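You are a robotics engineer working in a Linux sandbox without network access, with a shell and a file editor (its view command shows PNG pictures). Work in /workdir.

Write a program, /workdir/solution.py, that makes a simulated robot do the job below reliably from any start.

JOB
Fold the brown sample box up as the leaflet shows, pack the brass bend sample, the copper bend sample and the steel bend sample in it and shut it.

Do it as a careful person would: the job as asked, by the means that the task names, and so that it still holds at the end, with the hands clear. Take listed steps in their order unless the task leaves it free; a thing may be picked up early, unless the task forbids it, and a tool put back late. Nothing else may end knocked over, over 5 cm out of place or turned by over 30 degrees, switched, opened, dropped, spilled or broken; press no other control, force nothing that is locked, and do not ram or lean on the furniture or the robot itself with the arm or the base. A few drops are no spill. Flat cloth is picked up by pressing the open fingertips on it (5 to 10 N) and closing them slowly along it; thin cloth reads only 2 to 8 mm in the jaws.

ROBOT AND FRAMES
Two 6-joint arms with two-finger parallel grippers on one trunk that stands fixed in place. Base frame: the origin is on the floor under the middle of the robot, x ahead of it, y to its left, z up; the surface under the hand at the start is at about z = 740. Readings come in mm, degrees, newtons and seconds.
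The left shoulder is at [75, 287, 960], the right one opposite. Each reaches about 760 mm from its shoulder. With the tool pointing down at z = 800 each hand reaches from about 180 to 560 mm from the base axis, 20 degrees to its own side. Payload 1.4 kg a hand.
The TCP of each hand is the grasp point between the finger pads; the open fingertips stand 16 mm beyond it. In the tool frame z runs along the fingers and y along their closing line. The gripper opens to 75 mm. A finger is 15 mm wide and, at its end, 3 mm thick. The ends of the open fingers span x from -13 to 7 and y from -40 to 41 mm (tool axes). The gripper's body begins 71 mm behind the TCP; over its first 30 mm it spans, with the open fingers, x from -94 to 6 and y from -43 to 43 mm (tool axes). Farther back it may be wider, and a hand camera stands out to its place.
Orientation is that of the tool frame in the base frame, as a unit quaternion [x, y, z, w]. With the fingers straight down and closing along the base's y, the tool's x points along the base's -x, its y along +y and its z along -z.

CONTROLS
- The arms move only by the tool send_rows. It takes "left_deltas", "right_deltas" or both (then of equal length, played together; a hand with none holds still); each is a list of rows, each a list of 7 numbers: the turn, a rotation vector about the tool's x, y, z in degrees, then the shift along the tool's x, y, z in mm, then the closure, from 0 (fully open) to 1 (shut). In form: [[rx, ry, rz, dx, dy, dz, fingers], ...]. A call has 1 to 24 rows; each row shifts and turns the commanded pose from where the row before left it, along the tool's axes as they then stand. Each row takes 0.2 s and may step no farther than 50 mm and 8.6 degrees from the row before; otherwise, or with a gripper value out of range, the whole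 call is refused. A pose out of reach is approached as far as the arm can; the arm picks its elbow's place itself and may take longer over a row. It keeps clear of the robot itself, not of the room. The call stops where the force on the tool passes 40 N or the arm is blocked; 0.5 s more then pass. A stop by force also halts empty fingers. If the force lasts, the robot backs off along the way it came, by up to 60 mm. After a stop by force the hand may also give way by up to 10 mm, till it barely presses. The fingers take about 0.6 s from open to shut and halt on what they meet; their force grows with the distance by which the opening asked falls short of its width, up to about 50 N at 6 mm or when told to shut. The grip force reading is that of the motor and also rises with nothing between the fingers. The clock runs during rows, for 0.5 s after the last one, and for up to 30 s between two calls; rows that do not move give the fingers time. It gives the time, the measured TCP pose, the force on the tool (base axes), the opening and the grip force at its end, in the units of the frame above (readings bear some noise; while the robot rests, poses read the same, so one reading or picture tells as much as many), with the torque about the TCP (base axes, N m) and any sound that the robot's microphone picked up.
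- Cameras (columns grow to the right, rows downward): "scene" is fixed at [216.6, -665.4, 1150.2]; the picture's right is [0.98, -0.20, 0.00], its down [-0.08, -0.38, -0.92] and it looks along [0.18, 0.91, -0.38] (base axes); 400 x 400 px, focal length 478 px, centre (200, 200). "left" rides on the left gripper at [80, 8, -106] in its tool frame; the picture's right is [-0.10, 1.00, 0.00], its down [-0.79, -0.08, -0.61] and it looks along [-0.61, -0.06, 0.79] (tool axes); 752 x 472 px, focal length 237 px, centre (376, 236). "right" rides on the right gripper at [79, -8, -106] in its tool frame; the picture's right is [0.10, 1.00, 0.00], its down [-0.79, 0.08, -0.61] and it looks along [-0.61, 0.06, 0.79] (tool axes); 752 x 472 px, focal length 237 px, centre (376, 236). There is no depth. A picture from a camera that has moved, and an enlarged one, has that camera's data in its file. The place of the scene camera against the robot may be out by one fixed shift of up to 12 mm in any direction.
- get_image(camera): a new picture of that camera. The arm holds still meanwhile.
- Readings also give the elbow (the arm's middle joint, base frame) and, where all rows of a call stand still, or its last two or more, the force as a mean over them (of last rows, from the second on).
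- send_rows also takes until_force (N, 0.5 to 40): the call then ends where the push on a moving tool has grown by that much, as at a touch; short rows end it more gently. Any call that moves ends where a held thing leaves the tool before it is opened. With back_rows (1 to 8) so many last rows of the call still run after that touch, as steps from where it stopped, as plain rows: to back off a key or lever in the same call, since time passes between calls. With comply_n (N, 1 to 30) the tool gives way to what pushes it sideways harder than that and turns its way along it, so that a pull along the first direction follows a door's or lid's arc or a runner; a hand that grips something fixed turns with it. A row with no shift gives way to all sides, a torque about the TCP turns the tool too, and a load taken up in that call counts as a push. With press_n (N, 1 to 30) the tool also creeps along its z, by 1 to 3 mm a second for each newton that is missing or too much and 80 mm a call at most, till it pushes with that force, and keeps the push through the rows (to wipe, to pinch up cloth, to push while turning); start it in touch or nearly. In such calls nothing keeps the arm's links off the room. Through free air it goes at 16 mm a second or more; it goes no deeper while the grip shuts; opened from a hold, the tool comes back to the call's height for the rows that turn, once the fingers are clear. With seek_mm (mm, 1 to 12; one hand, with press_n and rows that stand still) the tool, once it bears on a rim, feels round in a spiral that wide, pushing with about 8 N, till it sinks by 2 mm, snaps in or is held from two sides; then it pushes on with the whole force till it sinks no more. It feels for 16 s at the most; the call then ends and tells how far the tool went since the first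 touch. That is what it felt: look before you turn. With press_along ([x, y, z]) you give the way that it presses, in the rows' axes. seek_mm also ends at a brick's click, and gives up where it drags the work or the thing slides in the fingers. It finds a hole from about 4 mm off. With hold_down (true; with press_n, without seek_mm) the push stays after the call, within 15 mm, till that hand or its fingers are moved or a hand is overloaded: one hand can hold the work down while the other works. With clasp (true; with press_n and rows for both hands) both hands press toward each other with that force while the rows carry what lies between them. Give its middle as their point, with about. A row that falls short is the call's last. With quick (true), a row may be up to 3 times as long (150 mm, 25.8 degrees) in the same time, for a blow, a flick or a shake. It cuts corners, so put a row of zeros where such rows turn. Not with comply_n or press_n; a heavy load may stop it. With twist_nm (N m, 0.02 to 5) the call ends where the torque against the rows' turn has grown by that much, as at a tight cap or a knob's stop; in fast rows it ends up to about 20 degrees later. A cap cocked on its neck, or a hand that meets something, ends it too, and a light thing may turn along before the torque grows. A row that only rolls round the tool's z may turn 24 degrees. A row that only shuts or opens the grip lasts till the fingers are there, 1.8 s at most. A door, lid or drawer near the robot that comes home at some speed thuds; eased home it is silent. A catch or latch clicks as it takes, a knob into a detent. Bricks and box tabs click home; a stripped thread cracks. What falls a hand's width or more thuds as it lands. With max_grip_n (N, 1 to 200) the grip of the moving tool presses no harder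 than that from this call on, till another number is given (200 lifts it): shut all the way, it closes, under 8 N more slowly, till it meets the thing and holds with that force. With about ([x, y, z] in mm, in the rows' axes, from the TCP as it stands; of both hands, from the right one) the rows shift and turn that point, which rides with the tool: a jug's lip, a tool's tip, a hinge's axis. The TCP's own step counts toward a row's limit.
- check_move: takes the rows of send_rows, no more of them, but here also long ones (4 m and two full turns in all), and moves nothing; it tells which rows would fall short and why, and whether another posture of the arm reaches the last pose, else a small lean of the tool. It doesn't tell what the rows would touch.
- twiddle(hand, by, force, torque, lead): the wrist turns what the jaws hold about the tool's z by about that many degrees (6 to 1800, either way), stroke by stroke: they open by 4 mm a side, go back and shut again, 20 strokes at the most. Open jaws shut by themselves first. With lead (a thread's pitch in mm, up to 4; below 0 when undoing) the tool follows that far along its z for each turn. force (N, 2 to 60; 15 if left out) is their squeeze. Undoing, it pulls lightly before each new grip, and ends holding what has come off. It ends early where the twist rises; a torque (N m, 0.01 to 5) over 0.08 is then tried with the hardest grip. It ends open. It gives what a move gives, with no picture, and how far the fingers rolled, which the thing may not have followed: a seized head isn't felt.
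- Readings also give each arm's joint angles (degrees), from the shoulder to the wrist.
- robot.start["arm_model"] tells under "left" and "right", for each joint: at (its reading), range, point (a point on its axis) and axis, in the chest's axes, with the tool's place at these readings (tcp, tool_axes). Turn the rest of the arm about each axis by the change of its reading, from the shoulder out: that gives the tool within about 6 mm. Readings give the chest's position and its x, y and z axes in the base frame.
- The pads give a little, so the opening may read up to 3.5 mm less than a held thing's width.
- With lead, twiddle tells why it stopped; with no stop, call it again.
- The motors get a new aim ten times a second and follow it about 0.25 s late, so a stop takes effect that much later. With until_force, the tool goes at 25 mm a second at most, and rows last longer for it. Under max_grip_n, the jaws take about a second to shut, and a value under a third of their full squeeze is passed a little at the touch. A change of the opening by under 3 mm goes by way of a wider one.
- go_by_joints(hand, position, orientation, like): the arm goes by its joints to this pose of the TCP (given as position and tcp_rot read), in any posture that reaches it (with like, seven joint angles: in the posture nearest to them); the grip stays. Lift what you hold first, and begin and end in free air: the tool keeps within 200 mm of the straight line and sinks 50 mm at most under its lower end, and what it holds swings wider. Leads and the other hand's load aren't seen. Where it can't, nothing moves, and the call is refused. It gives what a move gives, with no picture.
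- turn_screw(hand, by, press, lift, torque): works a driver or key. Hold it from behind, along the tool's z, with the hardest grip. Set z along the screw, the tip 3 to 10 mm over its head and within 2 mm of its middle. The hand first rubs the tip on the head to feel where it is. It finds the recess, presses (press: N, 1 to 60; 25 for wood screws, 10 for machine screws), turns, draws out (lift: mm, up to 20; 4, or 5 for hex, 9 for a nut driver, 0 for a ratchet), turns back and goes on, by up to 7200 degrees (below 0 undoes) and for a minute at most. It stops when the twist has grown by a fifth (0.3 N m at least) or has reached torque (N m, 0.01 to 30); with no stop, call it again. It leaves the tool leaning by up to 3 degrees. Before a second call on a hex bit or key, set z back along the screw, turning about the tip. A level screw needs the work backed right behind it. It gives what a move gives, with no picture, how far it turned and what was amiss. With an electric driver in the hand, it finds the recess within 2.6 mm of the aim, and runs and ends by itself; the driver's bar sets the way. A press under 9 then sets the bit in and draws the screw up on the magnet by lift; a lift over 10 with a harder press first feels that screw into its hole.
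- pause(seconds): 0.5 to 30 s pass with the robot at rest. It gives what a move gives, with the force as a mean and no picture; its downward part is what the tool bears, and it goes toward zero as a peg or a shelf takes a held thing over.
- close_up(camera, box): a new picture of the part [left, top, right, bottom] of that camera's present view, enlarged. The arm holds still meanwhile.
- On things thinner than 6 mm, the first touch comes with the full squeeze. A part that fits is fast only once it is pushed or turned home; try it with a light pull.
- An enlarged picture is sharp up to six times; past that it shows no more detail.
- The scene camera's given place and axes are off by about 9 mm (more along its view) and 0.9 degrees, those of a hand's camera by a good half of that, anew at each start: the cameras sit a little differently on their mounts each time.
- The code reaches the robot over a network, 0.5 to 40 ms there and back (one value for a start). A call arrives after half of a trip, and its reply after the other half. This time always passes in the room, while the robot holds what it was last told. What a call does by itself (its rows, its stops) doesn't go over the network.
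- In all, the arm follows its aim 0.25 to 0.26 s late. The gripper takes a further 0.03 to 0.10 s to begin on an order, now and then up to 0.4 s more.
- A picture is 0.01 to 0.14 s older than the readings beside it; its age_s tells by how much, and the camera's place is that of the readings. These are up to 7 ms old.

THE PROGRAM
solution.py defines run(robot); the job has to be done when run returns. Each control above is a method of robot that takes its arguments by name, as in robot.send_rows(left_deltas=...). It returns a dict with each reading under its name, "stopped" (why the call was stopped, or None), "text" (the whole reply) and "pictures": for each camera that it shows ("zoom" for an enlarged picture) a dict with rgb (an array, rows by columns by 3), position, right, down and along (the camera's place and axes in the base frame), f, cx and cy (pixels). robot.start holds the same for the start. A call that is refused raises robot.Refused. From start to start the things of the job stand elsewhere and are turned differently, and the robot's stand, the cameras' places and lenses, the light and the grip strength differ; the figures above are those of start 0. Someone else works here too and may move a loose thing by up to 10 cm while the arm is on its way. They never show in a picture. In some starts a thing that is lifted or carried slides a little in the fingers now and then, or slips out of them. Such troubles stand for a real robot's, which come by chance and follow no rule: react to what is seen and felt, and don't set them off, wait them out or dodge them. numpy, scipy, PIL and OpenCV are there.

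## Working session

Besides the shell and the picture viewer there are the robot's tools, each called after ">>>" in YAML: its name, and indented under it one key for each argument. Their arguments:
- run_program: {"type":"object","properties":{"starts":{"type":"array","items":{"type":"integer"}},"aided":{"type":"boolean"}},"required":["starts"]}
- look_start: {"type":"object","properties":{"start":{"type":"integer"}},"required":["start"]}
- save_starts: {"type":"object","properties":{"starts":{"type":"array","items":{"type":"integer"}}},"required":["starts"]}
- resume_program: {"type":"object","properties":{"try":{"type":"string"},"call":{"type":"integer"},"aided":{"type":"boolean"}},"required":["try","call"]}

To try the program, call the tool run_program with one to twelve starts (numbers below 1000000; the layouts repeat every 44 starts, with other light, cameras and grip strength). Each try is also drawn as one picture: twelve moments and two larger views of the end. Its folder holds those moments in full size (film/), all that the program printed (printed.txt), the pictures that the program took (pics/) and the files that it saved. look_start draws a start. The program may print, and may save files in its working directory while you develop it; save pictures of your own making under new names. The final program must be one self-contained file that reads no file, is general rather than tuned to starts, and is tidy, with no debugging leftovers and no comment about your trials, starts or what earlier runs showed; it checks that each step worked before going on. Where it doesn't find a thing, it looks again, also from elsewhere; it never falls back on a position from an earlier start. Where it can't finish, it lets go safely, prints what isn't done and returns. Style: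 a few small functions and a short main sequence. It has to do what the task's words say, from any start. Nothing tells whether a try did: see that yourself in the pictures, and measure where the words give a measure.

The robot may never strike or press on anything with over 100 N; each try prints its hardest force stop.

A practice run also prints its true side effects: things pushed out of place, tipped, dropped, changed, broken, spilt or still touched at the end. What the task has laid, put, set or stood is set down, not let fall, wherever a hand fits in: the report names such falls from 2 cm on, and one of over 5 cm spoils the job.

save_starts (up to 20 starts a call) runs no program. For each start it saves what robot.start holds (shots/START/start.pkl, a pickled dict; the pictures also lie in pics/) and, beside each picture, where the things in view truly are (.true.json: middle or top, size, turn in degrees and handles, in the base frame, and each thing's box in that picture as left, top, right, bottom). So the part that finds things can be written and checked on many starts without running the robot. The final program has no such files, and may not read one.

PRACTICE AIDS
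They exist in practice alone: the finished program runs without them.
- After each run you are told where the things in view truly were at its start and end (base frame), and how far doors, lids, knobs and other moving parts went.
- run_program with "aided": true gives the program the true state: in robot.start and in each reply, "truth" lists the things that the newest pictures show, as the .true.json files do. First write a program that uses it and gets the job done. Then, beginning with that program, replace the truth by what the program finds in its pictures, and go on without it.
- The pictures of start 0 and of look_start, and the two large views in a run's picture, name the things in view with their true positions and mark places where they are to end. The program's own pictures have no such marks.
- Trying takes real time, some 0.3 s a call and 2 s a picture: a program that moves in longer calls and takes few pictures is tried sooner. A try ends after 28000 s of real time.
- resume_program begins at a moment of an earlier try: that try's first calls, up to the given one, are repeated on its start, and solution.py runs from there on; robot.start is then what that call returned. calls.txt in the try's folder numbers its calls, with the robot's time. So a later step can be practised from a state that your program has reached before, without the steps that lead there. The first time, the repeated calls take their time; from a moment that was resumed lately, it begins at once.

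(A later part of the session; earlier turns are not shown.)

```bash
cd /workdir; cat dev/core.py
```

```text
import pickle
LOG=[]; CHECK=True
TABLE=740.
KP=np.array([80,80,80,10,10,10.])*1000
ERR_MEAN=np.r_[np.zeros(6),-.4,-.1,-2,-2.5,np.zeros(11)]
ERR_SD=np.r_[1,1.5,1.5,2.5,2,3, .5,.5,.7,1, 10,5,6, .5,1, 5,5,5,.6,.6,.6]
NE=len(ERR_SD)
TIPS=np.array([[6,-39.4,16],[6,39.4,16]])
def up(T,z): return pose(np.eye(3),[0,0,z])@T
def at(T,p): return T[:3,:3]@np.asarray(p,float)+T[:3,3]
def twist(A,B): return np.r_[A[:3,3]-B[:3,3],logr(A[:3,:3]@B[:3,:3].T)]
def interp(A,B,t,pivot=(0,0,0)):
    R=A[:3,:3]@rotv(t*logr(A[:3,:3].T@B[:3,:3])); return pose(R,(1-t)*at(A,pivot)+t*at(B,pivot)-R@pivot)
def steps(A,B,mm=30,deg=7,pivot=(0,0,16)):
    d=twist(A,B); n=max(1,int(np.ceil(max(np.linalg.norm(at(A,pivot)-at(B,pivot))/mm,np.degrees(np.linalg.norm(d[3:]))/deg))))
    return [interp(A,B,(i+1)/n,np.array(pivot,float)) for i in range(n)]
class Arm:
    def __init__(s,start,name):
        s.n=name; s.ch=Chain(start['arm_model'][name]); s.err=ERR_MEAN.copy(); s.take(start)
        s.mount=inv(s.read)@camT(start['pictures'][name])
        s.cmd=s.read.copy(); s.qd=s.q.copy(); s.lead=np.zeros(6); s.bias=np.zeros(6); s.grip=0.; s.goal=s.T; s.push=np.zeros(3); s.pt=np.array([0,0,16.])
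    def take(s,r):
        n=s.n; s.read=pose(Rot.from_quat(r[n+'_tcp_rot']).as_matrix(),r[n+'_position'])
        s.q=s.ch.ik(s.read,np.radians(np.array(r[n+'_joint angles'])[IDX]))[0]
        s.F=np.array(r.get(n+'_mean force',r[n+'_ft_force'])); s.gap=r[n+'_finger_gap']
    def true(s,q,e=None):
        e=s.err if e is None else e
        F,_,P,A=s.ch.fk(q,True); g=np.cross(A,at(F,[-44,0,-100])-P)[:,2]/300
        T=s.ch.fk(q+np.radians(e[:6]+np.r_[0,e[6:10],0]*g)); b=s.ch.p[0]; R=rotv(np.radians([e[13],e[14],0]))
        return pose(R,b+e[10:13]-R@b)@T
    def eye(s,e=None):
        e=s.err if e is None else e
        return s.mount@pose(rotv(np.radians(e[18:21])),e[15:18])
    @property
    def T(s): return s.true(s.q)
    def order(s):
        F,_,P,A=s.ch.fk(s.qd,True); g=abs(np.cross(A,at(F,[-44,0,-100])-P)[:,2])/300
        lag=np.radians([.22,.35+.6*g[1],.45+.25*g[2],.65,.6,.6])
        return s.qd+s.lead*lag+s.bias+np.cross(A,at(F,s.pt)-P)@s.push/KP
    def felt(s):
        F,_,P,A=s.ch.fk(s.q,True); J=np.cross(A,at(F,s.pt)-P); g=abs(np.cross(A,at(F,[-44,0,-100])-P)[:,2])/300
        lag=np.radians([.22,.35+.6*g[1],.45+.25*g[2],.65,.6,.6]); W=1/(KP*lag)
        return np.linalg.lstsq(J*W[:,None],(s.ch.ik(s.cmd,s.q)[0]-s.q-s.lead*lag)*KP*W,rcond=None)[0]
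    def easy(s,T,q=None):
        q,e=s.solve(T,np.radians([0,40,90,40,90,0]) if q is None else q); d=np.degrees(q)
        return e<1 and d[2]>35 and abs(d[3])<80 and abs(d[5])<110
    def lean(s,T,pt=(0,0,16)):
        p=at(T,pt); d=p-s.ch.p[0]; ax=np.cross(d,[0,0,1]); ax/=np.linalg.norm(ax)
        for a in range(0,70,5):
            R=rotv(ax*np.radians(a))@T[:3,:3]; U=pose(R,p-R@np.array(pt,float))
            if s.easy(U): return U
        raise RuntimeError('out of reach')
    def solve(s,T,q):
        for _ in range(2): q,e=s.ch.ik(T@inv(s.true(q))@s.ch.fk(q),q)
        return q,e
class Bot:
    def __init__(s,robot):
        s.robot=robot; s.calls=0; s.start=robot.start; s.last=robot.start; s.L=Arm(robot.start,'left'); s.R=Arm(robot.start,'right')
        s.box=np.zeros(3); s.cov=np.diag(np.r_[ERR_SD,ERR_SD,15,15,4]**2); s.pics={'left':[],'right':[]}
    def Tb(s,b=None):
        b=s.box if b is None else b
        return pose(rz(b[2]),[b[0],b[1],TABLE])
    def loosen(s,mm,deg): s.cov[-3:,-3:]+=np.diag([mm,mm,deg])**2
    def update(s,h,resid,noise):
        """resid(err, box) -> measurement minus model"""
        idx=np.r_[np.arange(NE)+(0 if h is s.L else NE),2*NE+np.arange(3)]
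        x0=np.r_[s.L.err,s.R.err,s.box]; x=x0.copy()
        for _ in range(2):
            y=x[idx]; r=resid(y[:NE],y[NE:]); H=np.zeros((len(r),len(x)))
            for k,i in enumerate(idx):
                y2=y.copy(); y2[k]+=.01; H[:,i]=(r-resid(y2[:NE],y2[NE:]))/.01
            Hq=H[:,idx[:6]]; S=H@s.cov@H.T+noise+Hq@Hq.T*.12**2; K=s.cov@H.T@np.linalg.inv(S); inn=r+H@(x-x0); x=x0+K@inn
        s.cov-=K@S@K.T; s.L.err,s.R.err,s.box=x[:NE],x[NE:2*NE],x[2*NE:]
        return math.sqrt(inn@np.linalg.solve(S,inn))
    def look(s,h,P,N,rngs=(30,20,12,8,5,3,3)):
        p=s.shot(h.n)['pictures'][h.n]; s.pics[h.n].append(p); q=h.q
        model=lambda e,b:inv(h.true(q,e)@h.eye(e))@s.Tb(b)
        M0=model(h.err,s.box); M,z,n,ok,r=fit(p,M0,P,N,rngs); good=ok&(abs(r)<1.2)
        x,Y=proj(p,M,P[good]); n=n[good]
        J=np.stack([n[:,0],n[:,1],-(n*Y[:,:2]).sum(1)/Y[:,2]],1)*p['f']/Y[:,2:]; J=np.hstack([J,np.cross(Y,J)])
        noise=np.linalg.inv(J.T@J/1.0**2+np.diag([1e-3]*3+[1]*3))
        def resid(e,b): D=M@inv(model(e,b)); return np.r_[D[:3,3],logr(D[:3,:3])]
        d=(inv(M)@inv(h.eye()))[:3,3]-(inv(s.Tb())@h.T)[:3,3]
        z=s.update(h,resid,noise); print('look',h.n,good.sum(),ok.sum(),'tcp innov',d.round(1),'z %.1f'%z,'box',s.box.round(1))
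    def tips(s,h):
        p=s.pics[h.n][-1]; t=find_tips(s.pics[h.n],proj(p,inv(h.mount),TIPS)[0])
        z=s.update(h,lambda e,b:(t-proj(p,inv(h.eye(e)),TIPS)[0]).ravel(),np.eye(4)*.4**2); print('tips',h.n,'z %.1f'%z,h.err[15:].round(1))
    def send(s,plans,**kw):
        n=max(len(p) for p in plans.values())
        for i in range(0,n,24):
            args={}; was={h:h.cmd for h in plans}
            for h,p in plans.items():
                rows=[]
                for k in range(i,min(n,i+24)):
                    qc,g=p[min(k,len(p)-1)]; T=h.ch.fk(qc); D=inv(h.cmd)@T; rv=np.degrees(logr(D[:3,:3])); t=D[:3,3]
                    c=min(1,8.5/(np.linalg.norm(rv)+1e-9),49/(np.linalg.norm(t)+1e-9)); rv=rv*c; t=t*c
                    rows.append([*rv.tolist(),*t.tolist(),float(g)]); h.cmd=h.cmd@pose(rotv(np.radians(rv)),t)
                args[h.n+'_deltas']=rows
            if CHECK:
                c=s.robot.check_move(**args)['text']; s.calls+=1
                if 'short' in c:
                    for h in plans: h.cmd=was[h]
                    raise RuntimeError(c[:200])
            r=s.robot.send_rows(**args,**kw); s.calls+=1; s.L.take(r); s.R.take(r); s.last=r
            LOG.append(dict(kind='move',r={k:v for k,v in r.items() if k not in('pictures','text')},cmdL=s.L.cmd.copy(),cmdR=s.R.cmd.copy(),TL=s.L.T,TR=s.R.T,box=s.box.copy()))
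            odd=[(k,v) for k,v in r.items() if not k.startswith(('left_','right_','chest','clock','text','truth','pictures')) and 'allow' not in k and 'so far' not in k and v]
            if odd: print('!!',r['clock'],odd)
            if r['stopped']:
                for h in plans: h.cmd=h.read.copy()
                raise RuntimeError('stopped')
        return r
    def play(s,paths,hold=0,**kw):
        plans={}
        for h,path in paths.items():
            plan=[]
            for T in path:
                if isinstance(T,tuple): T,o=T; h.__dict__.update(o)
                q,e=h.solve(T,h.qd)
                if e>1: print('IK fail',h.n,round(e),np.degrees(q).round(),(inv(s.Tb())@T)[:3,3].round())
                h.lead=np.clip(h.lead+(q-h.qd)/np.radians(.25),-1,1); h.qd=q; h.goal=T
                plan.append((h.order(),h.grip))
            plans[h]=plan+plan[-1:]*hold
        return s.send(plans,**kw)
    def go(s,h,T,mm=30,deg=7,hold=0,**kw): return s.play({h:steps(h.goal,T,mm,deg)},hold,**kw)
    def settle(s,h,tol=1.,n=3):
        for _ in range(n):
            if np.linalg.norm(at(h.T,[0,0,16])-at(h.goal,[0,0,16]))<tol: break
            h.qd=h.solve(h.goal,h.qd)[0]; e=h.qd-h.q; big=abs(e)>np.radians(.08); same=big&(e*h.lead>0)
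            h.bias=np.clip(h.bias+np.where(same,e*.8,0),-.02,.02); h.lead=np.where(big&~same,np.sign(e),h.lead)
            s.send({h:[(h.order(),h.grip)]*2})
    def shot(s,cam,box=None,tag=''):
        r=s.robot.get_image(camera=cam) if box is None else s.robot.close_up(camera=cam,box=box)
        s.calls+=1
        LOG.append(dict(kind='pic',cam=cam,tag=tag,pic=r['pictures'][cam if box is None else 'zoom'],truth=r.get('truth'),r={k:v for k,v in s.last.items() if k not in('pictures','text')},TL=s.L.T,TR=s.R.T,box=s.box.copy(),eye={h.n:h.eye() for h in(s.L,s.R)}))
        return r
    def press(s,h,F,n=3,hold=1):
        F=s.Tb()[:3,:3]@np.array(F,float)
        return s.play({h:[(h.goal,dict(push=h.push+(F-h.push)*(i+1)/n)) for i in range(n)]},hold)
    def move(s,h,T,F,mm=3,deg=3,hold=0,n=2):
        S=steps(h.goal,T,mm,deg,h.pt)
        if len(S)<n: S=[interp(h.goal,T,(i+1)/n,h.pt) for i in range(n)]
        F=s.Tb()[:3,:3]@np.array(F,float); F0=h.push
        return s.play({h:[(x,dict(push=F0+(F-F0)*(k+1)/len(S))) for k,x in enumerate(S)]},hold)
    def land(s,h,T,F):
        """set the tool down at T by position, then build up the force F"""
        s.go(h,up(T,9),hold=1); s.settle(h,1.5,1); s.go(h,up(T,-5),mm=3.5,hold=1); s.touch=s.where(h,h.pt); s.move(h,T,F,n=5,hold=1)
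    # ---- dev helpers
    def ang(s,t=None):
        ab=lambda n:''.join(w[0] for w in n[17:].split()).upper()
        return ' '.join(('%s=%.1f' if abs(x['now'])<10 else '%s=%.0f')%(ab(x['name']),x['now']) for x in t or s.last.get('truth') or [] if 'now' in x and abs(x['now'])>.7)
    def rep(s,h,t=''): print(t,h.n[0],s.where(h,h.pt),'F',-(h.F@s.Tb()[:3,:3]).round(),'f',h.felt()@s.Tb()[:3,:3],s.ang())
    def P(s,tip,yaw=0,roll=0,pitch=0,pt=(0,0,16)):
        """tool pose with tool point pt at box point tip; yaw about the vertical, then roll/pitch about the yawed tool axes"""
        R=rz(yaw)@DOWN@rx(roll)@ry(pitch); return s.Tb()@pose(R,np.array(tip,float)-R@np.array(pt,float))
    def where(s,h,pt=(0,0,16)): return at(inv(s.Tb())@h.T,pt).round(1)
    def peek(s,tag='',half=150,c=(0,0,30)):
        sc=s.start['pictures']['scene']; x,Y=proj(sc,inv(camT(sc))@s.Tb(),np.array(c,float)); k=half*sc['f']/Y[2]
        b=[int(np.clip(v,0,400)) for v in(x[0]-k,x[1]-k,x[0]+k,x[1]+k)]
        t=s.shot('scene',b,tag).get('truth') or []
        ab=lambda n:''.join(w[0] for w in n[17:].split()).upper()
        print('%.0f'%s.last['clock'],tag,' '.join('%s=%.0f'%(ab(x['name']),x['now']) for x in t if 'now' in x and abs(x['now'])>1.5),[(x['centre'],x['yaw'],x['tilt']) for x in t if x['name']=='brown sample box'])
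def dump(): pickle.dump(LOG,open('log.pkl','wb'))
def ckpt(B,name):
    d={k:v for k,v in B.__dict__.items() if k not in('robot','L','R')}
    d['L']={k:v for k,v in B.L.__dict__.items() if k!='ch'}; d['R']={k:v for k,v in B.R.__dict__.items() if k!='ch'}
    pickle.dump(d,open(name+'.ck','wb')); print('CKPT',name,'call',B.calls)
def restore(robot,path):
    d=pickle.load(open(path,'rb')); B=Bot.__new__(Bot); B.__dict__.update(d); B.robot=robot
    for k in 'LR':
        h=Arm.__new__(Arm); h.push=np.zeros(3); h.pt=np.array([0,0,16.]); h.__dict__.update(d[k]); h.ch=Chain(B.start['arm_model'][h.n]); setattr(B,k,h)
    return B
def setup(B,goal):
    L,R=B.L,B.R; P,N,_=edge_points(HALF)
    b=[t for t in B.start['truth'] if t['name']=='brown sample box'][0]; B.box=np.array([*b['centre'][:2],b['yaw']])
    B.play({R:steps(R.goal,pose(DOWN,[300,-300,950]))})
    for tip,yaw,roll,pitch in(((-20,-20,130),0,0,10),((-30,-40,60),-80,15,0),((-20,-30,60),-80,-20,-10),((0,0,60),-30,0,15)):
        B.go(L,B.P(tip,yaw,roll,pitch),hold=2); B.look(L,P,N)
    B.tips(L)
    B.go(L,B.P((0,0,15),-30),hold=1); B.settle(L); B.go(L,B.P((0,0,-1),-30),mm=4,hold=2); print('press',B.where(L),L.F)
    B.box=np.array(goal,float); B.go(L,B.P((0,0,-1),-30),mm=10,deg=2,hold=2); print('dragged',B.where(L),L.F)
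    B.go(L,B.P((0,0,30),-30),mm=10); B.loosen(15,5); B.go(L,B.P((-10,0,110),-20),hold=2); B.look(L,P,N); B.peek('dragged')
    B.play({L:steps(L.goal,pose(DOWN,[300,300,950]))})
    for tip,yaw,roll,pitch in(((-10,-40,120),20,0,0),((-20,-50,60),80,-15,0),((0,-30,60),80,20,-10),((-10,-40,60),40,0,-5)):
        B.go(R,B.P(tip,yaw,roll,pitch),hold=2); B.look(R,P,N)
    B.tips(R)

def calib(B,h,poses):
    P,N,_=edge_points(HALF)
    for tip,yaw,roll,pitch in poses:
        B.go(h,h.lean(B.P(tip,yaw,roll,pitch)),hold=2); B.look(h,P,N)
    B.tips(h)
def drag(B,h,goal,at_=(0,0),yaw=-60):
    P,N,_=edge_points(HALF); H=lambda z:h.lean(B.P((*at_,z),yaw))
    up=lambda T,z:pose(np.eye(3),[0,0,z])@T; T=up(H(40),-38); B.go(h,up(T,38)); B.go(h,up(T,13),hold=1); B.go(h,T,mm=5); B.press(h,(0,0,-12)); T=inv(B.Tb())@T; d=np.array(goal,float)-B.box
    B.press(h,(*(rz(-B.box[2])[:2,:2]@d[:2]/np.linalg.norm(d[:2])*6),-12)); B.box=np.array(goal,float); B.go(h,B.Tb()@T,mm=6,deg=2,hold=2); B.rep(h,'dragged')
    B.press(h,(0,0,0)); B.go(h,up(h.goal,28),mm=10); B.loosen(15,5); B.go(h,h.lean(B.P((at_[0]-10,at_[1],90),yaw+20)),hold=2); B.look(h,P,N)
```

```bash
cd /workdir; cat dev/kin.py dev/vis0.py dev/vis1.py; echo ------; cat dev/e14.py; echo ------; cat dev/e12.py; echo -----; cat dev/e10.py; echo ----; cat dev/mk dev/lg.py dev/mock.py dev/reach.py dev/mont.py
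```

```text
import numpy as np, math
from scipy.spatial.transform import Rotation as Rot
def rotv(v):
    v=np.asarray(v,float); a=math.sqrt(v@v)
    if a<1e-12: return np.eye(3)
    x,y,z=v/a; K=np.array([[0,-z,y],[z,0,-x],[-y,x,0]])
    return np.eye(3)+math.sin(a)*K+(1-math.cos(a))*K@K
def logr(R): return Rot.from_matrix(R).as_rotvec()
def pose(R,p):
    T=np.eye(4); T[:3,:3]=R; T[:3,3]=p; return T
def inv(T): return pose(T[:3,:3].T,-T[:3,:3].T@T[:3,3])
def rx(d): return rotv([math.radians(d),0,0])
def ry(d): return rotv([0,math.radians(d),0])
def rz(d): return rotv([0,0,math.radians(d)])
DOWN=np.diag([-1.,1,-1])
IDX=[0,1,3,4,5,6]
class Chain:
    def __init__(s,m,chest=(0,0,960)):
        s.q0=np.radians(np.array(m['at'])[IDX]); s.lim=np.radians(np.array(m['range'])[IDX])
        s.p=np.array(m['point'])[IDX]+chest; a=np.array(m['axis'])[IDX]; s.a=a/np.linalg.norm(a,axis=1)[:,None]
        U,_,V=np.linalg.svd(np.array(m['tool_axes']).T)
        s.T0=pose(U@V,np.array(m['tcp'])+chest)
    def fk(s,q,full=False):
        R=np.eye(3); t=np.zeros(3); P=[];A=[];L=[]
        for j in range(6):
            P.append(R@s.p[j]+t); A.append(R@s.a[j])
            Rj=rotv(s.a[j]*(q[j]-s.q0[j])); t=t+R@(s.p[j]-Rj@s.p[j]); R=R@Rj
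        T=pose(R,t)@s.T0
        if not full: return T
        P=np.array(P);A=np.array(A)
        return T,np.vstack([np.cross(A,T[:3,3]-P).T,A.T]),P,A
    def ik(s,T,q,n=30):
        q=q.copy(); W=np.array([1,1,1,200,200,200.])
        for _ in range(n):
            F,J,_,_=s.fk(q,True)
            e=np.r_[T[:3,3]-F[:3,3],logr(T[:3,:3]@F[:3,:3].T)]*W
            if e@e<0.01: break
            J=J*W[:,None]; d=np.linalg.solve(J.T@J+25*np.eye(6),J.T@e)
            q=np.clip(q+d*min(1,0.4/np.abs(d).max()),s.lim[:,0],s.lim[:,1])
        return q,math.sqrt(e@e)
import cv2
from scipy.ndimage import map_coordinates
HALF=[(0,-190.5),(27,-190.5),(28,-193.5),(59,-193.5),(60,-190.5),(74,-190.5),(77,-142),None,
      (82.5,-140),(118.5,-140),(128.5,-120),(128.5,-80.6),None,(130.4,-80.6),(130.4,80.6),None,(128.5,80.6),(128.5,118.5),(118.5,138.5),(82.5,138.5),None,
      (80,140.5),(90,145),(100,155),(110,172),(118,188),(118,269),(76,285),None,(70,292),(58.5,335),(0,335),None,
      (25.5,-75),(62,-75),None,(62,-80),(25.5,-80)]
def edge_points(half,step=5):
    P=[];N=[];S=[]
    for i,(a,b) in enumerate(zip(half,half[1:])):
        if a is None or b is None: continue
        a=np.array(a,float);b=np.array(b,float);d=b-a;l=np.linalg.norm(d)
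        if l<6: continue
        n=max(1,int((l-4)/step))
        for t in (np.arange(n)+.5)/n:
            p=a+d/l*(2+t*(l-4)); nn=np.array([d[1],-d[0]])/l
            for sg in(1,-1): P.append([sg*p[0],p[1],3]);N.append([sg*nn[0],nn[1],0]);S.append((i,t))
    return np.array(P),np.array(N),np.array(S)
def camT(p):
    U,_,V=np.linalg.svd(np.array([p['right'],p['down'],p['along']]).T); return pose(U@V,p['position'])
def proj(p,M,X):
    Y=X@M[:3,:3].T+M[:3,3]; z=np.maximum(Y[...,2],1e-3)
    return np.stack([p['cx']-.5+p['f']*Y[...,0]/z,p['cy']-.5+p['f']*Y[...,1]/z],-1),Y
def tanness(rgb):
    f=cv2.GaussianBlur(rgb.astype(np.float32),(0,0),0.7); r,g,b=f[...,0],f[...,1],f[...,2]
    return f
def measure(p,f,M,P,N,rng):
    x,Y=proj(p,M,P); x2,_=proj(p,M,P+np.cross([0,0,1],N)); x3,_=proj(p,M,P+N)
    t=x2-x; n=np.stack([t[:,1],-t[:,0]],1); n/=np.linalg.norm(n,axis=1)[:,None]+1e-9; n*=np.sign(((x3-x)*n).sum(1))[:,None]
    s=np.arange(-rng-4,rng+4.1,0.5); Q=x[:,None]+n[:,None]*s[None,:,None]
    c=np.stack([map_coordinates(f[...,k],[Q[...,1],Q[...,0]],order=1,mode='nearest') for k in range(3)],-1)
    a,b=c[:,:-12],c[:,12:]   # 3 px inside / outside
    R=c[...,0]; g=(R[:,4:-8]-R[:,8:-4])/(a[...,0]+10)
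    tan=(a[...,0]>1.06*a[...,1])&(a[...,0]<1.6*a[...,1])&(a[...,1]>1.12*a[...,2])&(a[...,0]>70)
    b2=c[:,9:-3]
    out=(b[...,1]>1.08*b[...,0])&(b[...,1]>55)|((b2[...,1]>1.05*b2[...,0])&(b2[...,1]>55))
    sc=np.where(tan&out,g,0); k=sc.argmax(1).clip(1,sc.shape[1]-2); i=np.arange(len(P))
    den=g[i,k-1]-2*g[i,k]+g[i,k+1]; sub=np.where(den<-1e-6,0.5*(g[i,k-1]-g[i,k+1])/np.minimum(den,-1e-6),0).clip(-1,1)
    d=s[6:-6][k]+0.5*sub; H,W=f.shape[:2]
    ok=(sc[i,k]>0.08)&(Y[:,2]>20)&(x[:,0]>3)&(x[:,0]<W-4)&(x[:,1]>3)&(x[:,1]<H-4)
    return x+n*d[:,None],n,ok
def fit(p,M,P,N,rngs=(40,30,20,12,8,5,3,3),prior=None):
    f=tanness(p['rgb'])
    for rng in rngs:
        z,n,ok=measure(p,f,M,P,N,rng)
        for it in range(4):
            x,Y=proj(p,M,P); r=((z-x)*n).sum(1); zz=np.maximum(Y[:,2],1)
            g=p['f']*np.stack([n[:,0]/zz,n[:,1]/zz,-(n[:,0]*Y[:,0]+n[:,1]*Y[:,1])/zz**2],1)
            J=np.hstack([g,np.cross(Y,g)]); w=ok/(1+(r/(0.3+rng/6))**2)
            d=np.linalg.solve(J.T@(J*w[:,None])+np.diag([.01]*3+[300]*3)*rng/10,J.T@(w*r))
            M=pose(rotv(d[3:]),d[:3])@M
    return M,z,n,ok,r
def find_tips(pics,guess):
    """pixel of both open fingertips; the brightest of several pictures leaves only the fingers dark"""
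    lum=np.max([p['rgb'][...,:2].max(2) for p in pics],0).astype(np.float32); out=[]
    for gx,gy in guess:
        x0,y0=int(gx)-30,int(gy)-25; c=cv2.GaussianBlur(lum[y0:y0+60,x0:x0+60],(0,0),0.5)
        c=cv2.resize(c,None,fx=5,fy=5,interpolation=cv2.INTER_CUBIC)
        dark=np.percentile(c[-40:],15); lev=(dark+np.percentile(c[:100],30))/2
        for _ in range(2):
            n,lab=cv2.connectedComponents((c<lev).astype(np.uint8)); k=np.bincount(lab[-1],minlength=2)[1:].argmax()+1
            ys,xs=np.nonzero(lab==k); top=ys.min(); x=xs[ys<top+8].mean()
            lev=(np.median(c[top+25:top+35,int(x)-3:int(x)+4])+np.median(c[max(0,top-25):max(1,top-12),int(x)-10:int(x)+11]))/2
        out.append([x0+(x+.5)/5-.5,y0+top/5-.5])
    return np.array(out)
------
def flat_points(skip=()):
    P,N,_=edge_points(HALF); u,v=P[:,0],P[:,1]; ok=np.ones(len(P),bool)
    parts=dict(near=(u<-80)&(abs(v)<140.2),far=(u>80)&(abs(v)<140.2),front=v<-141,nwing=(u<-75)&(v>140.2),fwing=(u>75)&(v>140.2),tuck=v>290)
    for k in skip: ok&=~parts[k]
    return P[ok],N[ok]
FLAPS=dict(near=((-79,10),-90,1,51.4,'left side'),far=((79,10),-90,-1,51.4,'right side'),nwing=((-74.6,228),-90,1,43.4,'left lid wing'),fwing=((74.6,228),-90,-1,43.4,'right lid wing'),tuck=((0,293),0,-1,42,'tuck'))
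def up(T,z): return pose(np.eye(3),[0,0,z])@T

def pinch(B,h,flap,st,rho,F,press,rate=2.,r0=-4):
    o,yaw,si,L,_=FLAPS[flap]; inw=rz(yaw)@[0,si,0]; a=68-L*np.cos(np.radians(st)); pv=lambda g:np.array([0,si*g/2,16.])
    def sp(roll,g): return B.P(np.r_[o,3]+inw*a,yaw,si*roll,0,pv(g))
    def rep(t): z=(inv(B.Tb())@h.T)[:3,2]; return '%s r%.0f g%.1f f%.0f %s |'%(t,np.degrees(np.arctan2(-z@inw,-z[2])),h.gap,B.last['left_gripper_force'],B.ang([x for x in B.last['truth'] if x['name'].endswith(FLAPS[flap][4])]))
    h.grip=0; T=sp(r0,75); h.pt=pv(75); B.land(h,T,(0,0,-press)); B.press(h,inw*2+[2,0,-press],2,0)
    h.grip=1-52/75; B.play({h:[h.goal]*3},max_grip_n=7); out=[flap,B.touch-np.r_[o,3]-inw*a,rep('shut')]; g0=h.gap; h0=L*np.sin(np.radians(st)); a1=g0-L*np.cos(np.radians(st)); path=[]
    for k,r in enumerate(np.r_[r0,-2.3,np.linspace(-2.3,rho,1+int(rho/rate+1))[1:]]):
        th=np.radians(st+(r+2.3)*(1+a1/L)); g=min(g0,np.sqrt((a1+L*np.cos(th))**2+(L*np.sin(th))**2-h0**2))
        path.append((sp(r,g),dict(pt=pv(g))))
    B.play({h:path},max_grip_n=F); out.append(rep('top'))
    h.grip=0; B.play({h:[(sp(rho,x),dict(push=h.push*(1-(k+1)/6))) for k,x in enumerate(np.r_[np.linspace(g,75,3),75,75,75])]}); B.go(h,up(h.goal,45)); out.append(rep('rel')); print(*out)
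    return [x['now'] for x in B.last['truth'] if x['name'].endswith(FLAPS[flap][4])][0]
FLAPS['tuck']=((0,293),0,-1,42,'lid flap'); FLAPS['front']=((0,-142),0,1,48.5,'inner wall')
def run(robot):
    np.set_printoptions(precision=1,suppress=True,linewidth=200)
    B=restore(robot,'/workdir/runs/039_start13/nwing.ck'); L,R=B.L,B.R
    try:
        B.go(L,up(L.goal,60)); B.loosen(4,1); skip=['near','tuck','nwing']
        for flap in('fwing','far'):
            o,yaw,si,Lw,_=FLAPS[flap]; skip.append(flap); st=0
            for rho in(14,16):
                B.go(L,B.P((20,o[1]-(60 if flap=='far' else 130),110),yaw,0,0),hold=2); B.loosen(3,1); B.look(L,*flat_points(skip),rngs=(12,8,5,3,3))
                st=pinch(B,L,flap,st,rho,11,23)
            ckpt(B,flap)
    except RuntimeError as e: print(e)
    finally: dump()
------
def run(robot):
    np.set_printoptions(precision=1,suppress=True,linewidth=200)
    B=restore(robot,'/workdir/runs/033_start13/pre.ck'); L,R=B.L,B.R; P,N,_=edge_points(HALF); up=lambda T,z:pose(np.eye(3),[0,0,z])@T
    try:
        def sp(th,back=0):
            t=np.radians(th); c,s=np.cos(t),np.sin(t)
            if th<90: x,z=51.4*c+1.5*s,max(1,1.5+51.4*s-np.interp(th,[12,40,90],[11,16,11]))
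            else: x,z=41*c+1.5*s,1.5+41*s-1.5*c
            F=np.array([np.interp(th,[12,40,70,90],[8,8,6,5.6]),0,np.interp(th,[12,25,35,90],[0,1.2,0,0])]) if th<90 else 5.6*np.array([s,0,c])
            if back: F*=0
            return B.P((-79-x,35,z),-90,-3,-15,L.pt),dict(push=B.Tb()[:3,:3]@F)
        T,o=sp(12); B.move(L,T,(4,0,0),n=4); B.press(R,(-3,0,-14)); B.press(L,(8,0,0)); B.rep(L,'touch'); a=12
        for tops in((25,35,45,60,90),(120,),(150,),(170,)):
            for b in tops:
                B.play({L:[sp(x) for x in np.arange(a,b+.1,(b-a)/np.ceil((b-a)/4))[1:]]},hold=1); a=b; B.rep(L,'th %d'%b)
                if [x['now'] for x in B.last['truth'] if x['name'].endswith('left side')][0]<b-30: raise RuntimeError('slip')
            B.peek('p%d'%b,110,(-50,0,40)); a=int(.6*(b-13))-8
            B.play({L:[sp(x,1e-3) for x in np.linspace(b,a,10)]},hold=2); B.rep(L,'released')
        ckpt(B,'side')
    except RuntimeError as e: print(e)
    finally: dump()
-----
def run(robot):
    np.set_printoptions(precision=1,suppress=True,linewidth=200)
    B=restore(robot,'/workdir/runs/029_start13/press.ck'); L,R=B.L,B.R; P,N,_=edge_points(HALF); up=lambda T,z:pose(np.eye(3),[0,0,z])@T
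    try:
        sp=lambda z,roll=-2.3:B.P((-60,0,z),-90,roll,0,L.pt)
        for S,angs in((16,(2,6,10,13,16)),(14,(5,10,15,20,25,30,35,40))):
            L.grip=1; r=B.play({L:[L.goal]*6},max_grip_n=S); B.rep(L,'shut %.1f %.0f'%(L.gap,r['left_gripper_force'])); g0=L.gap
            for a in angs:
                B.go(L,sp(3,a),deg=1); r=B.last; z=(inv(B.Tb())@L.T)[:3,2]; B.rep(L,'%d %.0f %.1f %.0f'%(a,np.degrees(np.arctan2(-z[0],-z[2])),L.gap,r['left_gripper_force']))
                if r['left_gripper_force']<3: break
            B.peek('up',70,(-90,0,20)); L.grip=0; B.press(L,(0,0,0),5); B.go(L,sp(10,a)); B.rep(L,'open')
            if S==16: B.go(L,sp(10,-2.3),hold=1); B.go(L,sp(3),mm=4); B.press(L,(0,0,-24),6); ckpt(B,'press')
        ckpt(B,'up')
    except RuntimeError as e: print(e)
    finally: dump()
----
cd /workdir; cat dev/kin.py dev/vis0.py dev/vis1.py dev/core.py dev/$1.py > solution.py; [ -n "$2" ] && python3 dev/mock.py $2 | cut -c1-150 | head -${3:-15}
import pickle,sys,glob,numpy as np
exec(open('/workdir/dev/kin.py').read())
np.set_printoptions(precision=1,suppress=True,linewidth=200)
d=sorted(glob.glob('/workdir/runs/'+sys.argv[1]+'*'))[-1]; n=sys.argv[2]; k=n[0].upper(); t0,t1=map(float,sys.argv[3:5])
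for e in pickle.load(open(d+'/log.pkl','rb')):
    r=e['r']
    if e['kind']=='move' and t0<=r['clock']<=t1:
        b=e['box']; T=inv(pose(rz(b[2]),[b[0],b[1],740]))@e['T'+k]; g=r[n+'_finger_gap']; o=e['cmd'+k][:3,3]-r[n+'_position']
        a=np.degrees(np.linalg.norm((Rot.from_matrix(e['cmd'+k][:3,:3])*Rot.from_quat(r[n+'_tcp_rot']).inv()).as_rotvec()))
        print(r['clock'],'+y',(T@[0,g/2,16,1])[:3],'-y',(T@[0,-g/2,16,1])[:3],'z',T[:3,2].round(2)*10,'off',o.round(),round(a),'F',np.round(r[n+'_ft_force']),'g',r[n+'_gripper_force'])
import sys,pickle,json,numpy as np,os
os.chdir('/tmp')
G={'MOCK':True}; exec(open('/workdir/solution.py').read(),G); globals().update({k:v for k,v in G.items() if not k.startswith('__')})
s=sys.argv[1]; st=pickle.load(open(f'/workdir/shots/{s}/start.pkl','rb'))
st['truth']=list({t['name']:t for c in('scene','left','right') for t in json.load(open(f'/workdir/shots/{s}/pics/000_{c}.true.json'))['things']}.values())
class M:
    Refused=Exception
    def __init__(s): s.start=st; s.r={k:v for k,v in st.items() if k in('stopped','clock') or k.startswith(('left_','right_'))}; s.ch={h:Chain(st['arm_model'][h]) for h in('left','right')}; s.T={h:pose(Rot.from_quat(st[h+'_tcp_rot']).as_matrix(),st[h+'_position']) for h in s.ch}
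    def send_rows(s,**k):
        for h in s.ch:
            for row in k.get(h+'_deltas',[]):
                s.T[h]=s.T[h]@pose(rotv(np.radians(row[:3])),row[3:6]); a=np.array(s.r[h+'_joint angles'],float)
                q,e=s.ch[h].ik(s.T[h],np.radians(a[IDX])); a[IDX]=np.degrees(q); s.r[h+'_joint angles']=a
                s.r[h+'_position']=s.T[h][:3,3]; s.r[h+'_tcp_rot']=Rot.from_matrix(s.T[h][:3,:3]).as_quat()
        s.r['clock']+=.5+.2*max(len(v) for n,v in k.items() if 'deltas' in n); return dict(s.r)
    def pause(s,seconds): return dict(s.r)
for n in('look','tips','peek','shot','settle'): setattr(Bot,n,lambda *a,**k:None)
G['CHECK']=False; G['dump']=lambda:None; G['ckpt']=lambda *a:None
G['print']=lambda *a,**k:print(m.r['clock'].__round__(1),*a) if a and str(a[0]).startswith(('IK','#')) else None
m=M(); run(m); print('time',m.r['clock'])
import pickle,sys
for f in('kin','vis0','vis1','core'): exec(open('/workdir/dev/%s.py'%f).read())
class Rb: start=pickle.load(open('/workdir/shots/13/start.pkl','rb'))
B=Bot(Rb); L,R=B.L,B.R
def margin(h,T):
    best=(-99,'x')
    for q6 in(0,-90,90):
        q,e=h.ch.ik(T,np.radians([0,40,90,40,90,q6]),60)
        m=np.degrees(np.minimum(q-h.ch.lim[:,0],h.ch.lim[:,1]-q)); m[2]=min(m[2],167-np.degrees(q[2]))
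        best=max(best,(m.min() if e<1 else -e,str(m.argmin()+1)))
    return best
def study(items,xs=(340,385,425),ys=(50,100,150),yaw=0):
    for name,h,f in items:
        out=[]
        for x in xs:
            for y in ys: B.box=np.array([x,y,yaw],float); m,j=margin(h,f()); out.append('%4.0f:%s'%(m,j))
            out.append('|')
        print('%-22s'%name,h.n[0],' '.join(out))
def frame(o,z,x):
    z=np.array(z,float); z/=np.linalg.norm(z); x=np.array(x,float); x-=z*(x@z); x/=np.linalg.norm(x); R=np.array([x,np.cross(z,x),z]).T
    return B.Tb()@pose(R,np.array(o,float)-16*z)
import sys,pickle,cv2,numpy as np
def mont(imgs,cols=4,w=500,out='/tmp/m.png',labels=None,h=None):
    h=h or int(w*max(min(1,im.shape[0]/im.shape[1]) for im in imgs)); rows=(len(imgs)+cols-1)//cols
    W=np.zeros((rows*h,cols*w,3),np.uint8)
    for i,im in enumerate(imgs):
        im=np.asarray(im); k=min(w/im.shape[1],h/im.shape[0]); t=cv2.resize(im,None,fx=k,fy=k,interpolation=cv2.INTER_AREA)[:h,:w].copy()
        cv2.putText(t,str(i if labels is None else labels[i]),(4,16),0,0.55,(255,255,0),1,cv2.LINE_AA)
        W[i//cols*h:i//cols*h+t.shape[0],i%cols*w:i%cols*w+t.shape[1]]=t
    cv2.imwrite(out,W[...,::-1])
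if __name__=='__main__':
    import glob
    d=sorted(glob.glob('/workdir/runs/'+sys.argv[1]+'*'))[-1] if sys.argv[1]!='-' else sorted(glob.glob('/workdir/runs/*'))[-1]
    L=pickle.load(open(d+'/log.pkl','rb')); P=[e for e in L if e['kind']=='pic']
    a=sys.argv[2:]; P=list(enumerate(P))
    if a and a[0]: P=[P[i] for i in eval('np.r_['+a[0]+']') if i<len(P)]
    cols=int(a[1]) if len(a)>1 else 4; w=int(a[2]) if len(a)>2 else 1500//cols
    mont([e['pic']['rgb'] for i,e in P],cols=cols,w=w,labels=['%d %s'%(i,e['tag']) for i,e in P])
```

```bash
cd /workdir; ls runs/040_start13 runs/040_start13/* | head -60; cat runs/040_start13/printed.txt | head -60; ls start0 start0/pics; cat shots/13/pics/*scene.true.json | head -c 6000
```

```text
runs/040_start13/calls.txt
runs/040_start13/far.ck
runs/040_start13/film.png
runs/040_start13/fwing.ck
runs/040_start13/log.pkl
runs/040_start13/printed.txt
runs/040_start13/solution.py

runs/040_start13:
calls.txt
far.ck
film
film.png
fwing.ck
log.pkl
pics
printed.txt
solution.py

runs/040_start13/film:
00_172s.png
01_182s.png
02_194s.png
03_205s.png
04_216s.png
05_228s.png
06_228s.png
07_242s.png
08_255s.png
09_269s.png
10_284s.png
11_297s.png

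runs/040_start13/pics:
246_left.json
246_left.png
269_left.json
269_left.png
291_left.json
291_left.png
313_left.json
313_left.png
look left 77 77 tcp innov [-1.  -2.   4.4] z 1.8 box [394.7  55.2  -9.6]
fwing [5.6 1.3 0.3] shut r-3 g56.8 f5  | top r15 g52.0 f0  | rel r16 g75.0 f0  |
look left 78 78 tcp innov [ 1.3 -1.9  3.9] z 1.2 box [392.9  55.9  -9.4]
fwing [4.6 1.8 0.6] shut r-3 g57.0 f10  | top r17 g51.0 f0  | rel r18 g75.0 f0  |
CKPT fwing call 247
look left 51 51 tcp innov [ 2.6 -1.3  8.7] z 1.1 box [390.3  56.2  -9.2]
far [-0.6  2.4  3.1] shut r-2 g52.0 f0  | top r15 g51.8 f0  | rel r14 g74.8 f0  |
look left 41 41 tcp innov [ 3.8 -0.8  1.6] z 0.9 box [388.   57.   -9.3]
far [-0.5  0.6  3.2] shut r-2 g51.8 f0  | top r17 g51.2 f0  | rel r16 g75.0 f0  |
CKPT far call 289
start0:
pics

start0/pics:
000_left.json
000_left.png
000_right.json
000_right.png
000_scene.json
000_scene.png
{"time_s": 0.0, "things": [{"name": "brown sample box", "centre": [410.0, 108.0, 742.0], "size": [158.0, 168.0, 3.0], "yaw": -9.0, "tilt": 0, "foot_top_z": [740.0, 743.0], "box": [164, 209, 272, 256]}, {"name": "brass bend sample", "centre": [328.0, -221.0, 749.0], "size": [50.0, 32.0, 19.0], "yaw": 119.0, "tilt": 0, "foot_top_z": [740.0, 759.0], "box": [222, 321, 273, 363]}, {"name": "brown sample box inside", "top": [411.0, 110.0, 743.0], "size": [131.0, 131.0], "yaw": -9.0}, {"name": "copper bend sample", "centre": [410.0, -242.0, 749.0], "size": [50.0, 50.0, 19.0], "yaw": 131.0, "tilt": 0, "foot_top_z": [740.0, 759.0], "box": [290, 320, 345, 362]}, {"name": "steel bend sample", "centre": [470.0, -155.0, 749.0], "size": [50.0, 36.0, 19.0], "yaw": -16.0, "tilt": 0, "foot_top_z": [740.0, 759.0], "box": [302, 280, 347, 306]}, {"name": "brown sample box left front ear", "centre": [289.0, 16.0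, 742.0], "handles": [[296.0, -8.0, 741.0]], "moves": "turns", "axis": [-0.99, 0.16, 0.0], "pivot": [293.0, 45.0, 742.0], "now": 0.0, "shut_open": [90.0, 0.0], "box": [144, 255, 178, 276]}, {"name": "brown sample box left side", "centre": [307.0, 125.0, 742.0], "moves": "turns", "axis": [0.16, 0.99, 0.0], "pivot": [332.0, 121.0, 742.0], "now": -0.0, "shut_open": [90.0, 0.0], "box": [136, 216, 175, 259]}, {"name": "brown sample box front wall", "centre": [393.0, 0.0, 742.0], "moves": "turns", "axis": [-0.99, 0.16, 0.0], "pivot": [397.0, 25.0, 742.0], "now": 0.0, "shut_open": [90.0, 0.0], "box": [175, 247, 283, 272]}, {"name": "brown sample box wall top", "centre": [388.0, -29.0, 742.0], "moves": "turns", "axis": [-0.99, 0.16, 0.0], "pivot": [389.0, -25.0, 742.0], "now": 0.0, "shut_open": [90.0, 0.0], "box": [182, 261, 281, 272]}, {"name": "brown sample box inner wall", "centre": [383.0, -57.0, 742.0], "handles": [[381.0, -74.0, 741.0]], "moves": "turns", "axis": [-0.99, 0.16, 0.0], "pivot": [387.0, -32.0, 742.0], "now": 0.0, "shut_open": [90.0, 0.0], "box": [182, 263, 290, 290]}, {"name": "brown sample box left back ear", "centre": [325.0, 233.0, 742.0], "handles": [[339.0, 253.0, 742.0]], "moves": "turns", "axis": [0.99, -0.16, 0.0], "pivot": [320.0, 205.0, 742.0], "now": -0.0, "shut_open": [90.0, 0.0], "box": [136, 205, 162, 218]}, {"name": "brown sample box back wall", "centre": [428.0, 216.0, 742.0], "moves": "turns", "axis": [0.99, -0.16, 0.0], "pivot": [424.0, 191.0, 742.0], "now": -0.1, "shut_open": [90.0, 0.0], "box": [161, 200, 246, 216]}, {"name": "brown sample box right front ear", "centre": [496.0, -17.0, 742.0], "handles": [[488.0, -39.0, 741.0]], "moves": "turns", "axis": [-0.99, 0.16, 0.0], "pivot": [501.0, 11.0, 742.0], "now": 0.0, "shut_open": [90.0, 0.0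], "box": [273, 243, 309, 264]}, {"name": "brown sample box right side", "centre": [514.0, 91.0, 742.0], "moves": "turns", "axis": [-0.16, -0.99, 0.0], "pivot": [488.0, 95.0, 742.0], "now": -0.0, "shut_open": [90.0, 0.0], "box": [247, 208, 301, 247]}, {"name": "brown sample box left lid wing", "centre": [353.0, 338.0, 741.0], "handles": [[339.0, 352.0, 741.0]], "moves": "turns", "axis": [0.16, 0.99, 0.0], "pivot": [372.0, 332.0, 741.0], "now": 0.0, "shut_open": [90.0, 0.0], "box": [136, 182, 163, 206]}, {"name": "brown sample box right back ear", "centre": [531.0, 199.0, 742.0], "handles": [[531.0, 221.0, 742.0]], "moves": "turns", "axis": [0.99, -0.16, 0.0], "pivot": [527.0, 171.0, 742.0], "now": -0.0, "shut_open": [90.0, 0.0], "box": [241, 198, 271, 210]}]}
```

View /workdir/runs/040_start13/film.png

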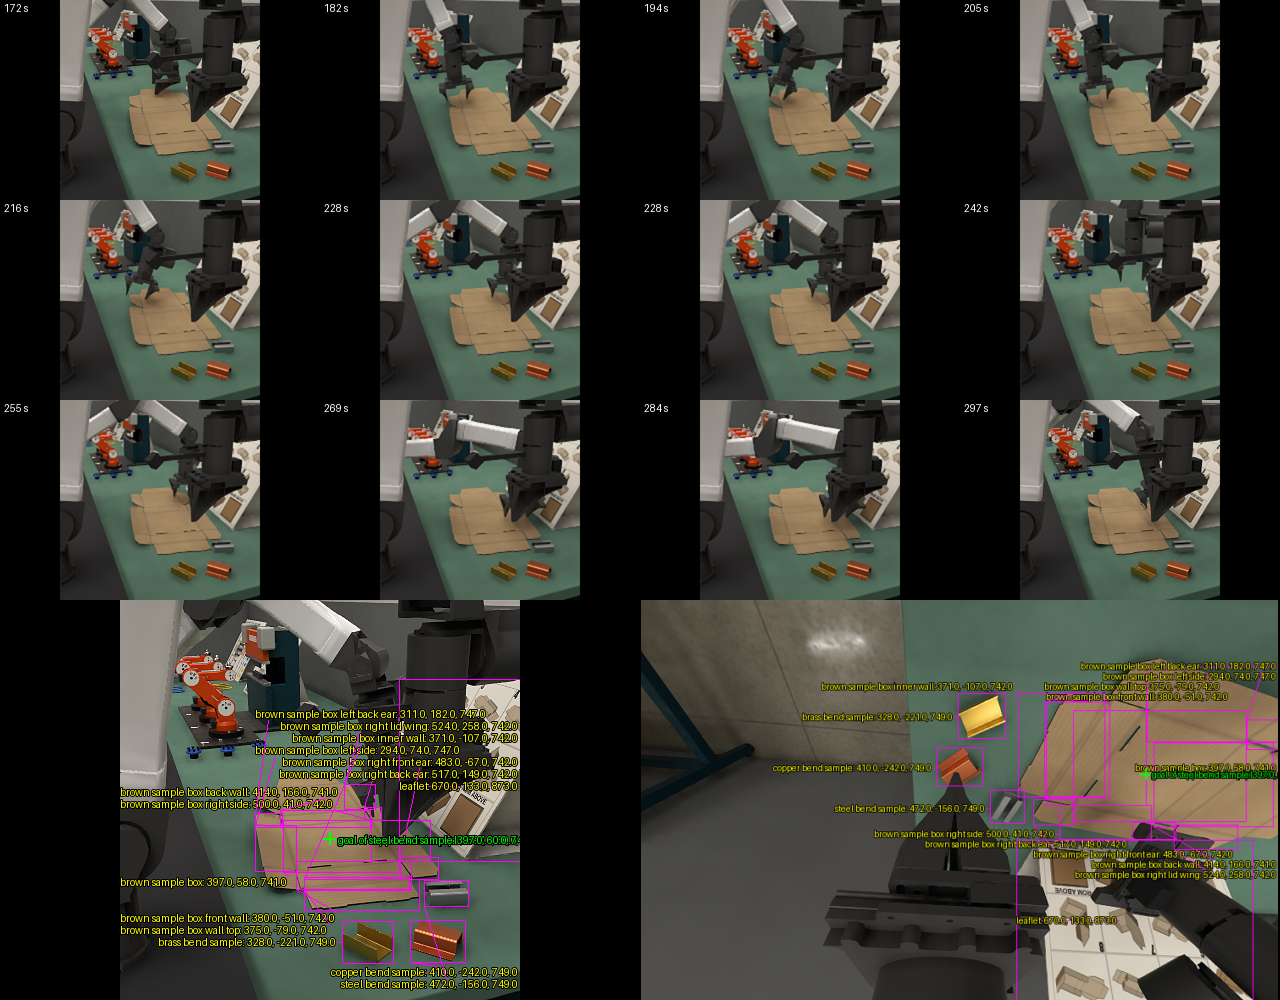

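```bash
cd /workdir; python3 dev/lg.py 040 left 170 300; python3 dev/mont.py 040 "" 2 750
```

```text
218.0 +y [-38.9 225.9 108.1] -y [-111.9  227.1  125.5] z [-2.3 -0.1 -9.7] off [-5.  2.  8.] 1 F [ 1. -0. -0.] g 0.1
220.2 +y [ 58.7  97.7 110. ] -y [-16.3  98.4 109.6] z [  0.1  -0.1 -10. ] off [ 6. -2. -4.] 1 F [-4.  3. -0.] g 0.0
222.3 +y [122.8 229.9   5.5] -y [ 48.  229.9  10.5] z [ -0.7  -0.  -10. ] off [ 3.  3. -4.] 1 F [-5.  1.  0.] g 0.0
223.3 +y [126.3 228.3   7.3] -y [ 51.5 228.7  12.3] z [ -0.7  -0.  -10. ] off [-0.  1. -5.] 1 F [-6.  1.  1.] g 0.1
224.8 +y [130.5 229.   -0.7] -y [ 55.6 229.3   3.3] z [ -0.5  -0.  -10. ] off [ -7.   2. -16.] 2 F [0. 0. 4.] g 0.1
226.6 +y [130.4 227.4  -4.2] -y [ 56.  227.4  -0.4] z [ -0.5  -0.1 -10. ] off [-24.  -9. -54.] 6 F [-2. -1. 18.] g 0.1
227.6 +y [130.4 227.3  -4.3] -y [ 56.  227.2  -0.5] z [ -0.5  -0.1 -10. ] off [-24.  -9. -54.] 6 F [-1. -0. 17.] g 0.1
233.6 +y [122.7 227.   -4.2] -y [ 66.  226.9  -1.6] z [ -0.5  -0.1 -10. ] off [-25.  -9. -53.] 6 F [ 0.  1. 17.] g 5.2
236.7 +y [110.8 227.   11.7] -y [ 60.6 226.9  -1.9] z [ 2.6 -0.1 -9.7] off [-83.   1. -56.] 17 F [ 3.  0. 15.] g 0.0
238.4 +y [131.1 228.4  22.3] -y [ 58.5 228.5   3.3] z [ 2.5  0.  -9.7] off [-5.  2. -5.] 2 F [-2.  2.  0.] g 0.1
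239.4 +y [133.  228.5  71.5] -y [ 60.8 228.7  51.2] z [ 2.7  0.  -9.6] off [-1.  1. 10.] 0 F [-1. -0. -1.] g 0.1
241.6 +y [ 59.5  96.  111.2] -y [-15.5  97.  110.9] z [  0.  -0. -10.] off [ 0. -1. -4.] 1 F [-4.  3. -0.] g 0.1
243.9 +y [127.2 230.7   6.8] -y [ 52.3 230.8  11.6] z [ -0.6  -0.  -10. ] off [-0.  2. -5.] 1 F [-6.  2.  1.] g 0.1
244.8 +y [127.5 229.4   8.5] -y [ 52.7 229.7  13.6] z [ -0.7  -0.  -10. ] off [-1.  0.  8.] 1 F [ 1.  0. -1.] g 0.0
246.4 +y [129.3 229.3  -0.8] -y [ 54.7 229.8   3.6] z [ -0.6   0.  -10. ] off [ -6.   1. -16.] 2 F [-0. -0.  4.] g 0.1
248.2 +y [129.2 228.   -4.2] -y [ 54.8 227.8   0.1] z [ -0.6  -0.1 -10. ] off [-23. -10. -53.] 6 F [-4. -0. 16.] g 0.2
249.2 +y [129.3 228.   -4.2] -y [ 54.9 227.7   0.1] z [ -0.6  -0.1 -10. ] off [-23. -10. -53.] 6 F [-2.  1. 16.] g 0.1
255.1 +y [123.9 228.   -4. ] -y [ 66.9 227.9  -1.4] z [ -0.5  -0.  -10. ] off [-26. -10. -53.] 6 F [ 1.  0. 17.] g 9.7
258.5 +y [108.3 227.8  12. ] -y [ 59.5 227.5  -2.8] z [ 2.9 -0.1 -9.6] off [-87.   1. -56.] 18 F [ 5.  0. 14.] g 0.0
260.3 +y [132.  228.5  25.2] -y [ 60.3 228.7   3.2] z [ 2.9 -0.  -9.6] off [-7.  2. -5.] 2 F [-1.  1.  1.] g 0.0
261.3 +y [131.7 228.1  76.9] -y [ 60.2 228.4  54. ] z [ 3.1  0.  -9.5] off [-1.  2.  7.] 1 F [ 0.  0. -0.] g 0.0
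264.3 +y [ 59.9 -50.7 111.6] -y [-15.1 -49.7 111.4] z [  0.   0. -10.] off [-3. -1. -7.] 1 F [-4.  4. -0.] g 0.1
266.4 +y [144.7   7.2  14.7] -y [69.7  8.  17.7] z [ -0.4  -0.1 -10. ] off [ -7.   6. -14.] 3 F [-4.  4.  1.] g 0.0
267.3 +y [135.5  12.6   3.2] -y [60.8 13.1  9.5] z [ -0.9   0.  -10. ] off [-5.  3. -9.] 2 F [-3.  2.  1.] g 0.1
268.9 +y [136.5  12.    0. ] -y [61.9 12.4  6.1] z [ -0.8   0.  -10. ] off [ -7.   4. -26.] 2 F [ 3. -3.  8.] g 0.1
270.7 +y [136.3  11.3  -4.1] -y [62.  11.1  1.8] z [ -0.8   0.  -10. ] off [-16.   6. -77.] 4 F [-2.  0. 20.] g 0.0
271.6 +y [136.3  11.3  -4.1] -y [62.  11.1  1.8] z [ -0.8   0.  -10. ] off [-16.   6. -77.] 4 F [-3. -0. 21.] g 0.0
274.6 +y [137.3  10.5  -1.7] -y [85.3 10.2 -0.3] z [ -0.3   0.  -10. ] off [-28.   8. -78.] 7 F [-4.  1. 20.] g 0.0
277.2 +y [121.6  10.7   8.8] -y [71.5 11.3 -4.3] z [ 2.5 -0.1 -9.7] off [-72.  30. -67.] 16 F [ 4. -1. 18.] g 0.1
279.0 +y [148.1  11.7  21.7] -y [76.4 12.4  1.5] z [ 2.7  0.1 -9.6] off [-14.   6. -12.] 4 F [0. 1. 4.] g 0.0
280.0 +y [141.6  14.4  62.9] -y [69.1 15.3 44.6] z [ 2.4  0.1 -9.7] off [-2. -2. 14.] 1 F [-1.  0. -2.] g 0.1
281.8 +y [ 56.4 -49.7 104.5] -y [-18.4 -48.9 105.7] z [ -0.2   0.1 -10. ] off [-3.  0. -5.] 2 F [-4.  5. -0.] g 0.0
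283.6 +y [149.9   1.9  19.8] -y [75.1  2.8 21.5] z [ -0.2  -0.2 -10. ] off [-16.  15. -25.] 5 F [-4.  2.  4.] g 0.2
284.6 +y [135.7   9.6   3.3] -y [61.1 10.2  9.5] z [ -0.8   0.  -10. ] off [4. 2. 8.] 2 F [ 4. -4.  0.] g 0.0
286.2 +y [136.4  10.2   0.3] -y [62.2 10.6  6.2] z [ -0.8   0.  -10. ] off [ -6.   7. -26.] 2 F [ 2. -3.  8.] g 0.0
287.9 +y [135.8   9.7  -4. ] -y [62.   9.4  1.6] z [ -0.7  -0.  -10. ] off [-15.   8. -75.] 4 F [-5.  1. 21.] g 0.1
288.9 +y [135.8   9.6  -4. ] -y [62.   9.3  1.6] z [ -0.8   0.  -10. ] off [-15.   8. -75.] 4 F [-5.  2. 20.] g 0.0
291.6 +y [135.7   9.2  -4.2] -y [83.9  8.9 -2.4] z [ -0.3   0.  -10. ] off [-25.  10. -73.] 7 F [-2. -1. 20.] g 0.0
294.4 +y [121.6   8.2  10.2] -y [72.6  8.9 -4.6] z [ 2.9 -0.2 -9.6] off [-76.  36. -67.] 18 F [ 4. -2. 17.] g 0.1
296.1 +y [147.   10.7  24.1] -y [75.7 11.4  1.7] z [ 3.   0.1 -9.5] off [-12.   8. -12.] 4 F [0. 1. 2.] g 0.1
297.1 +y [139.8  14.3  65.7] -y [67.7 15.2 44.8] z [ 2.8  0.1 -9.6] off [ 0. -2. 13.] 1 F [ 0.  0. -1.] g 0.1
```

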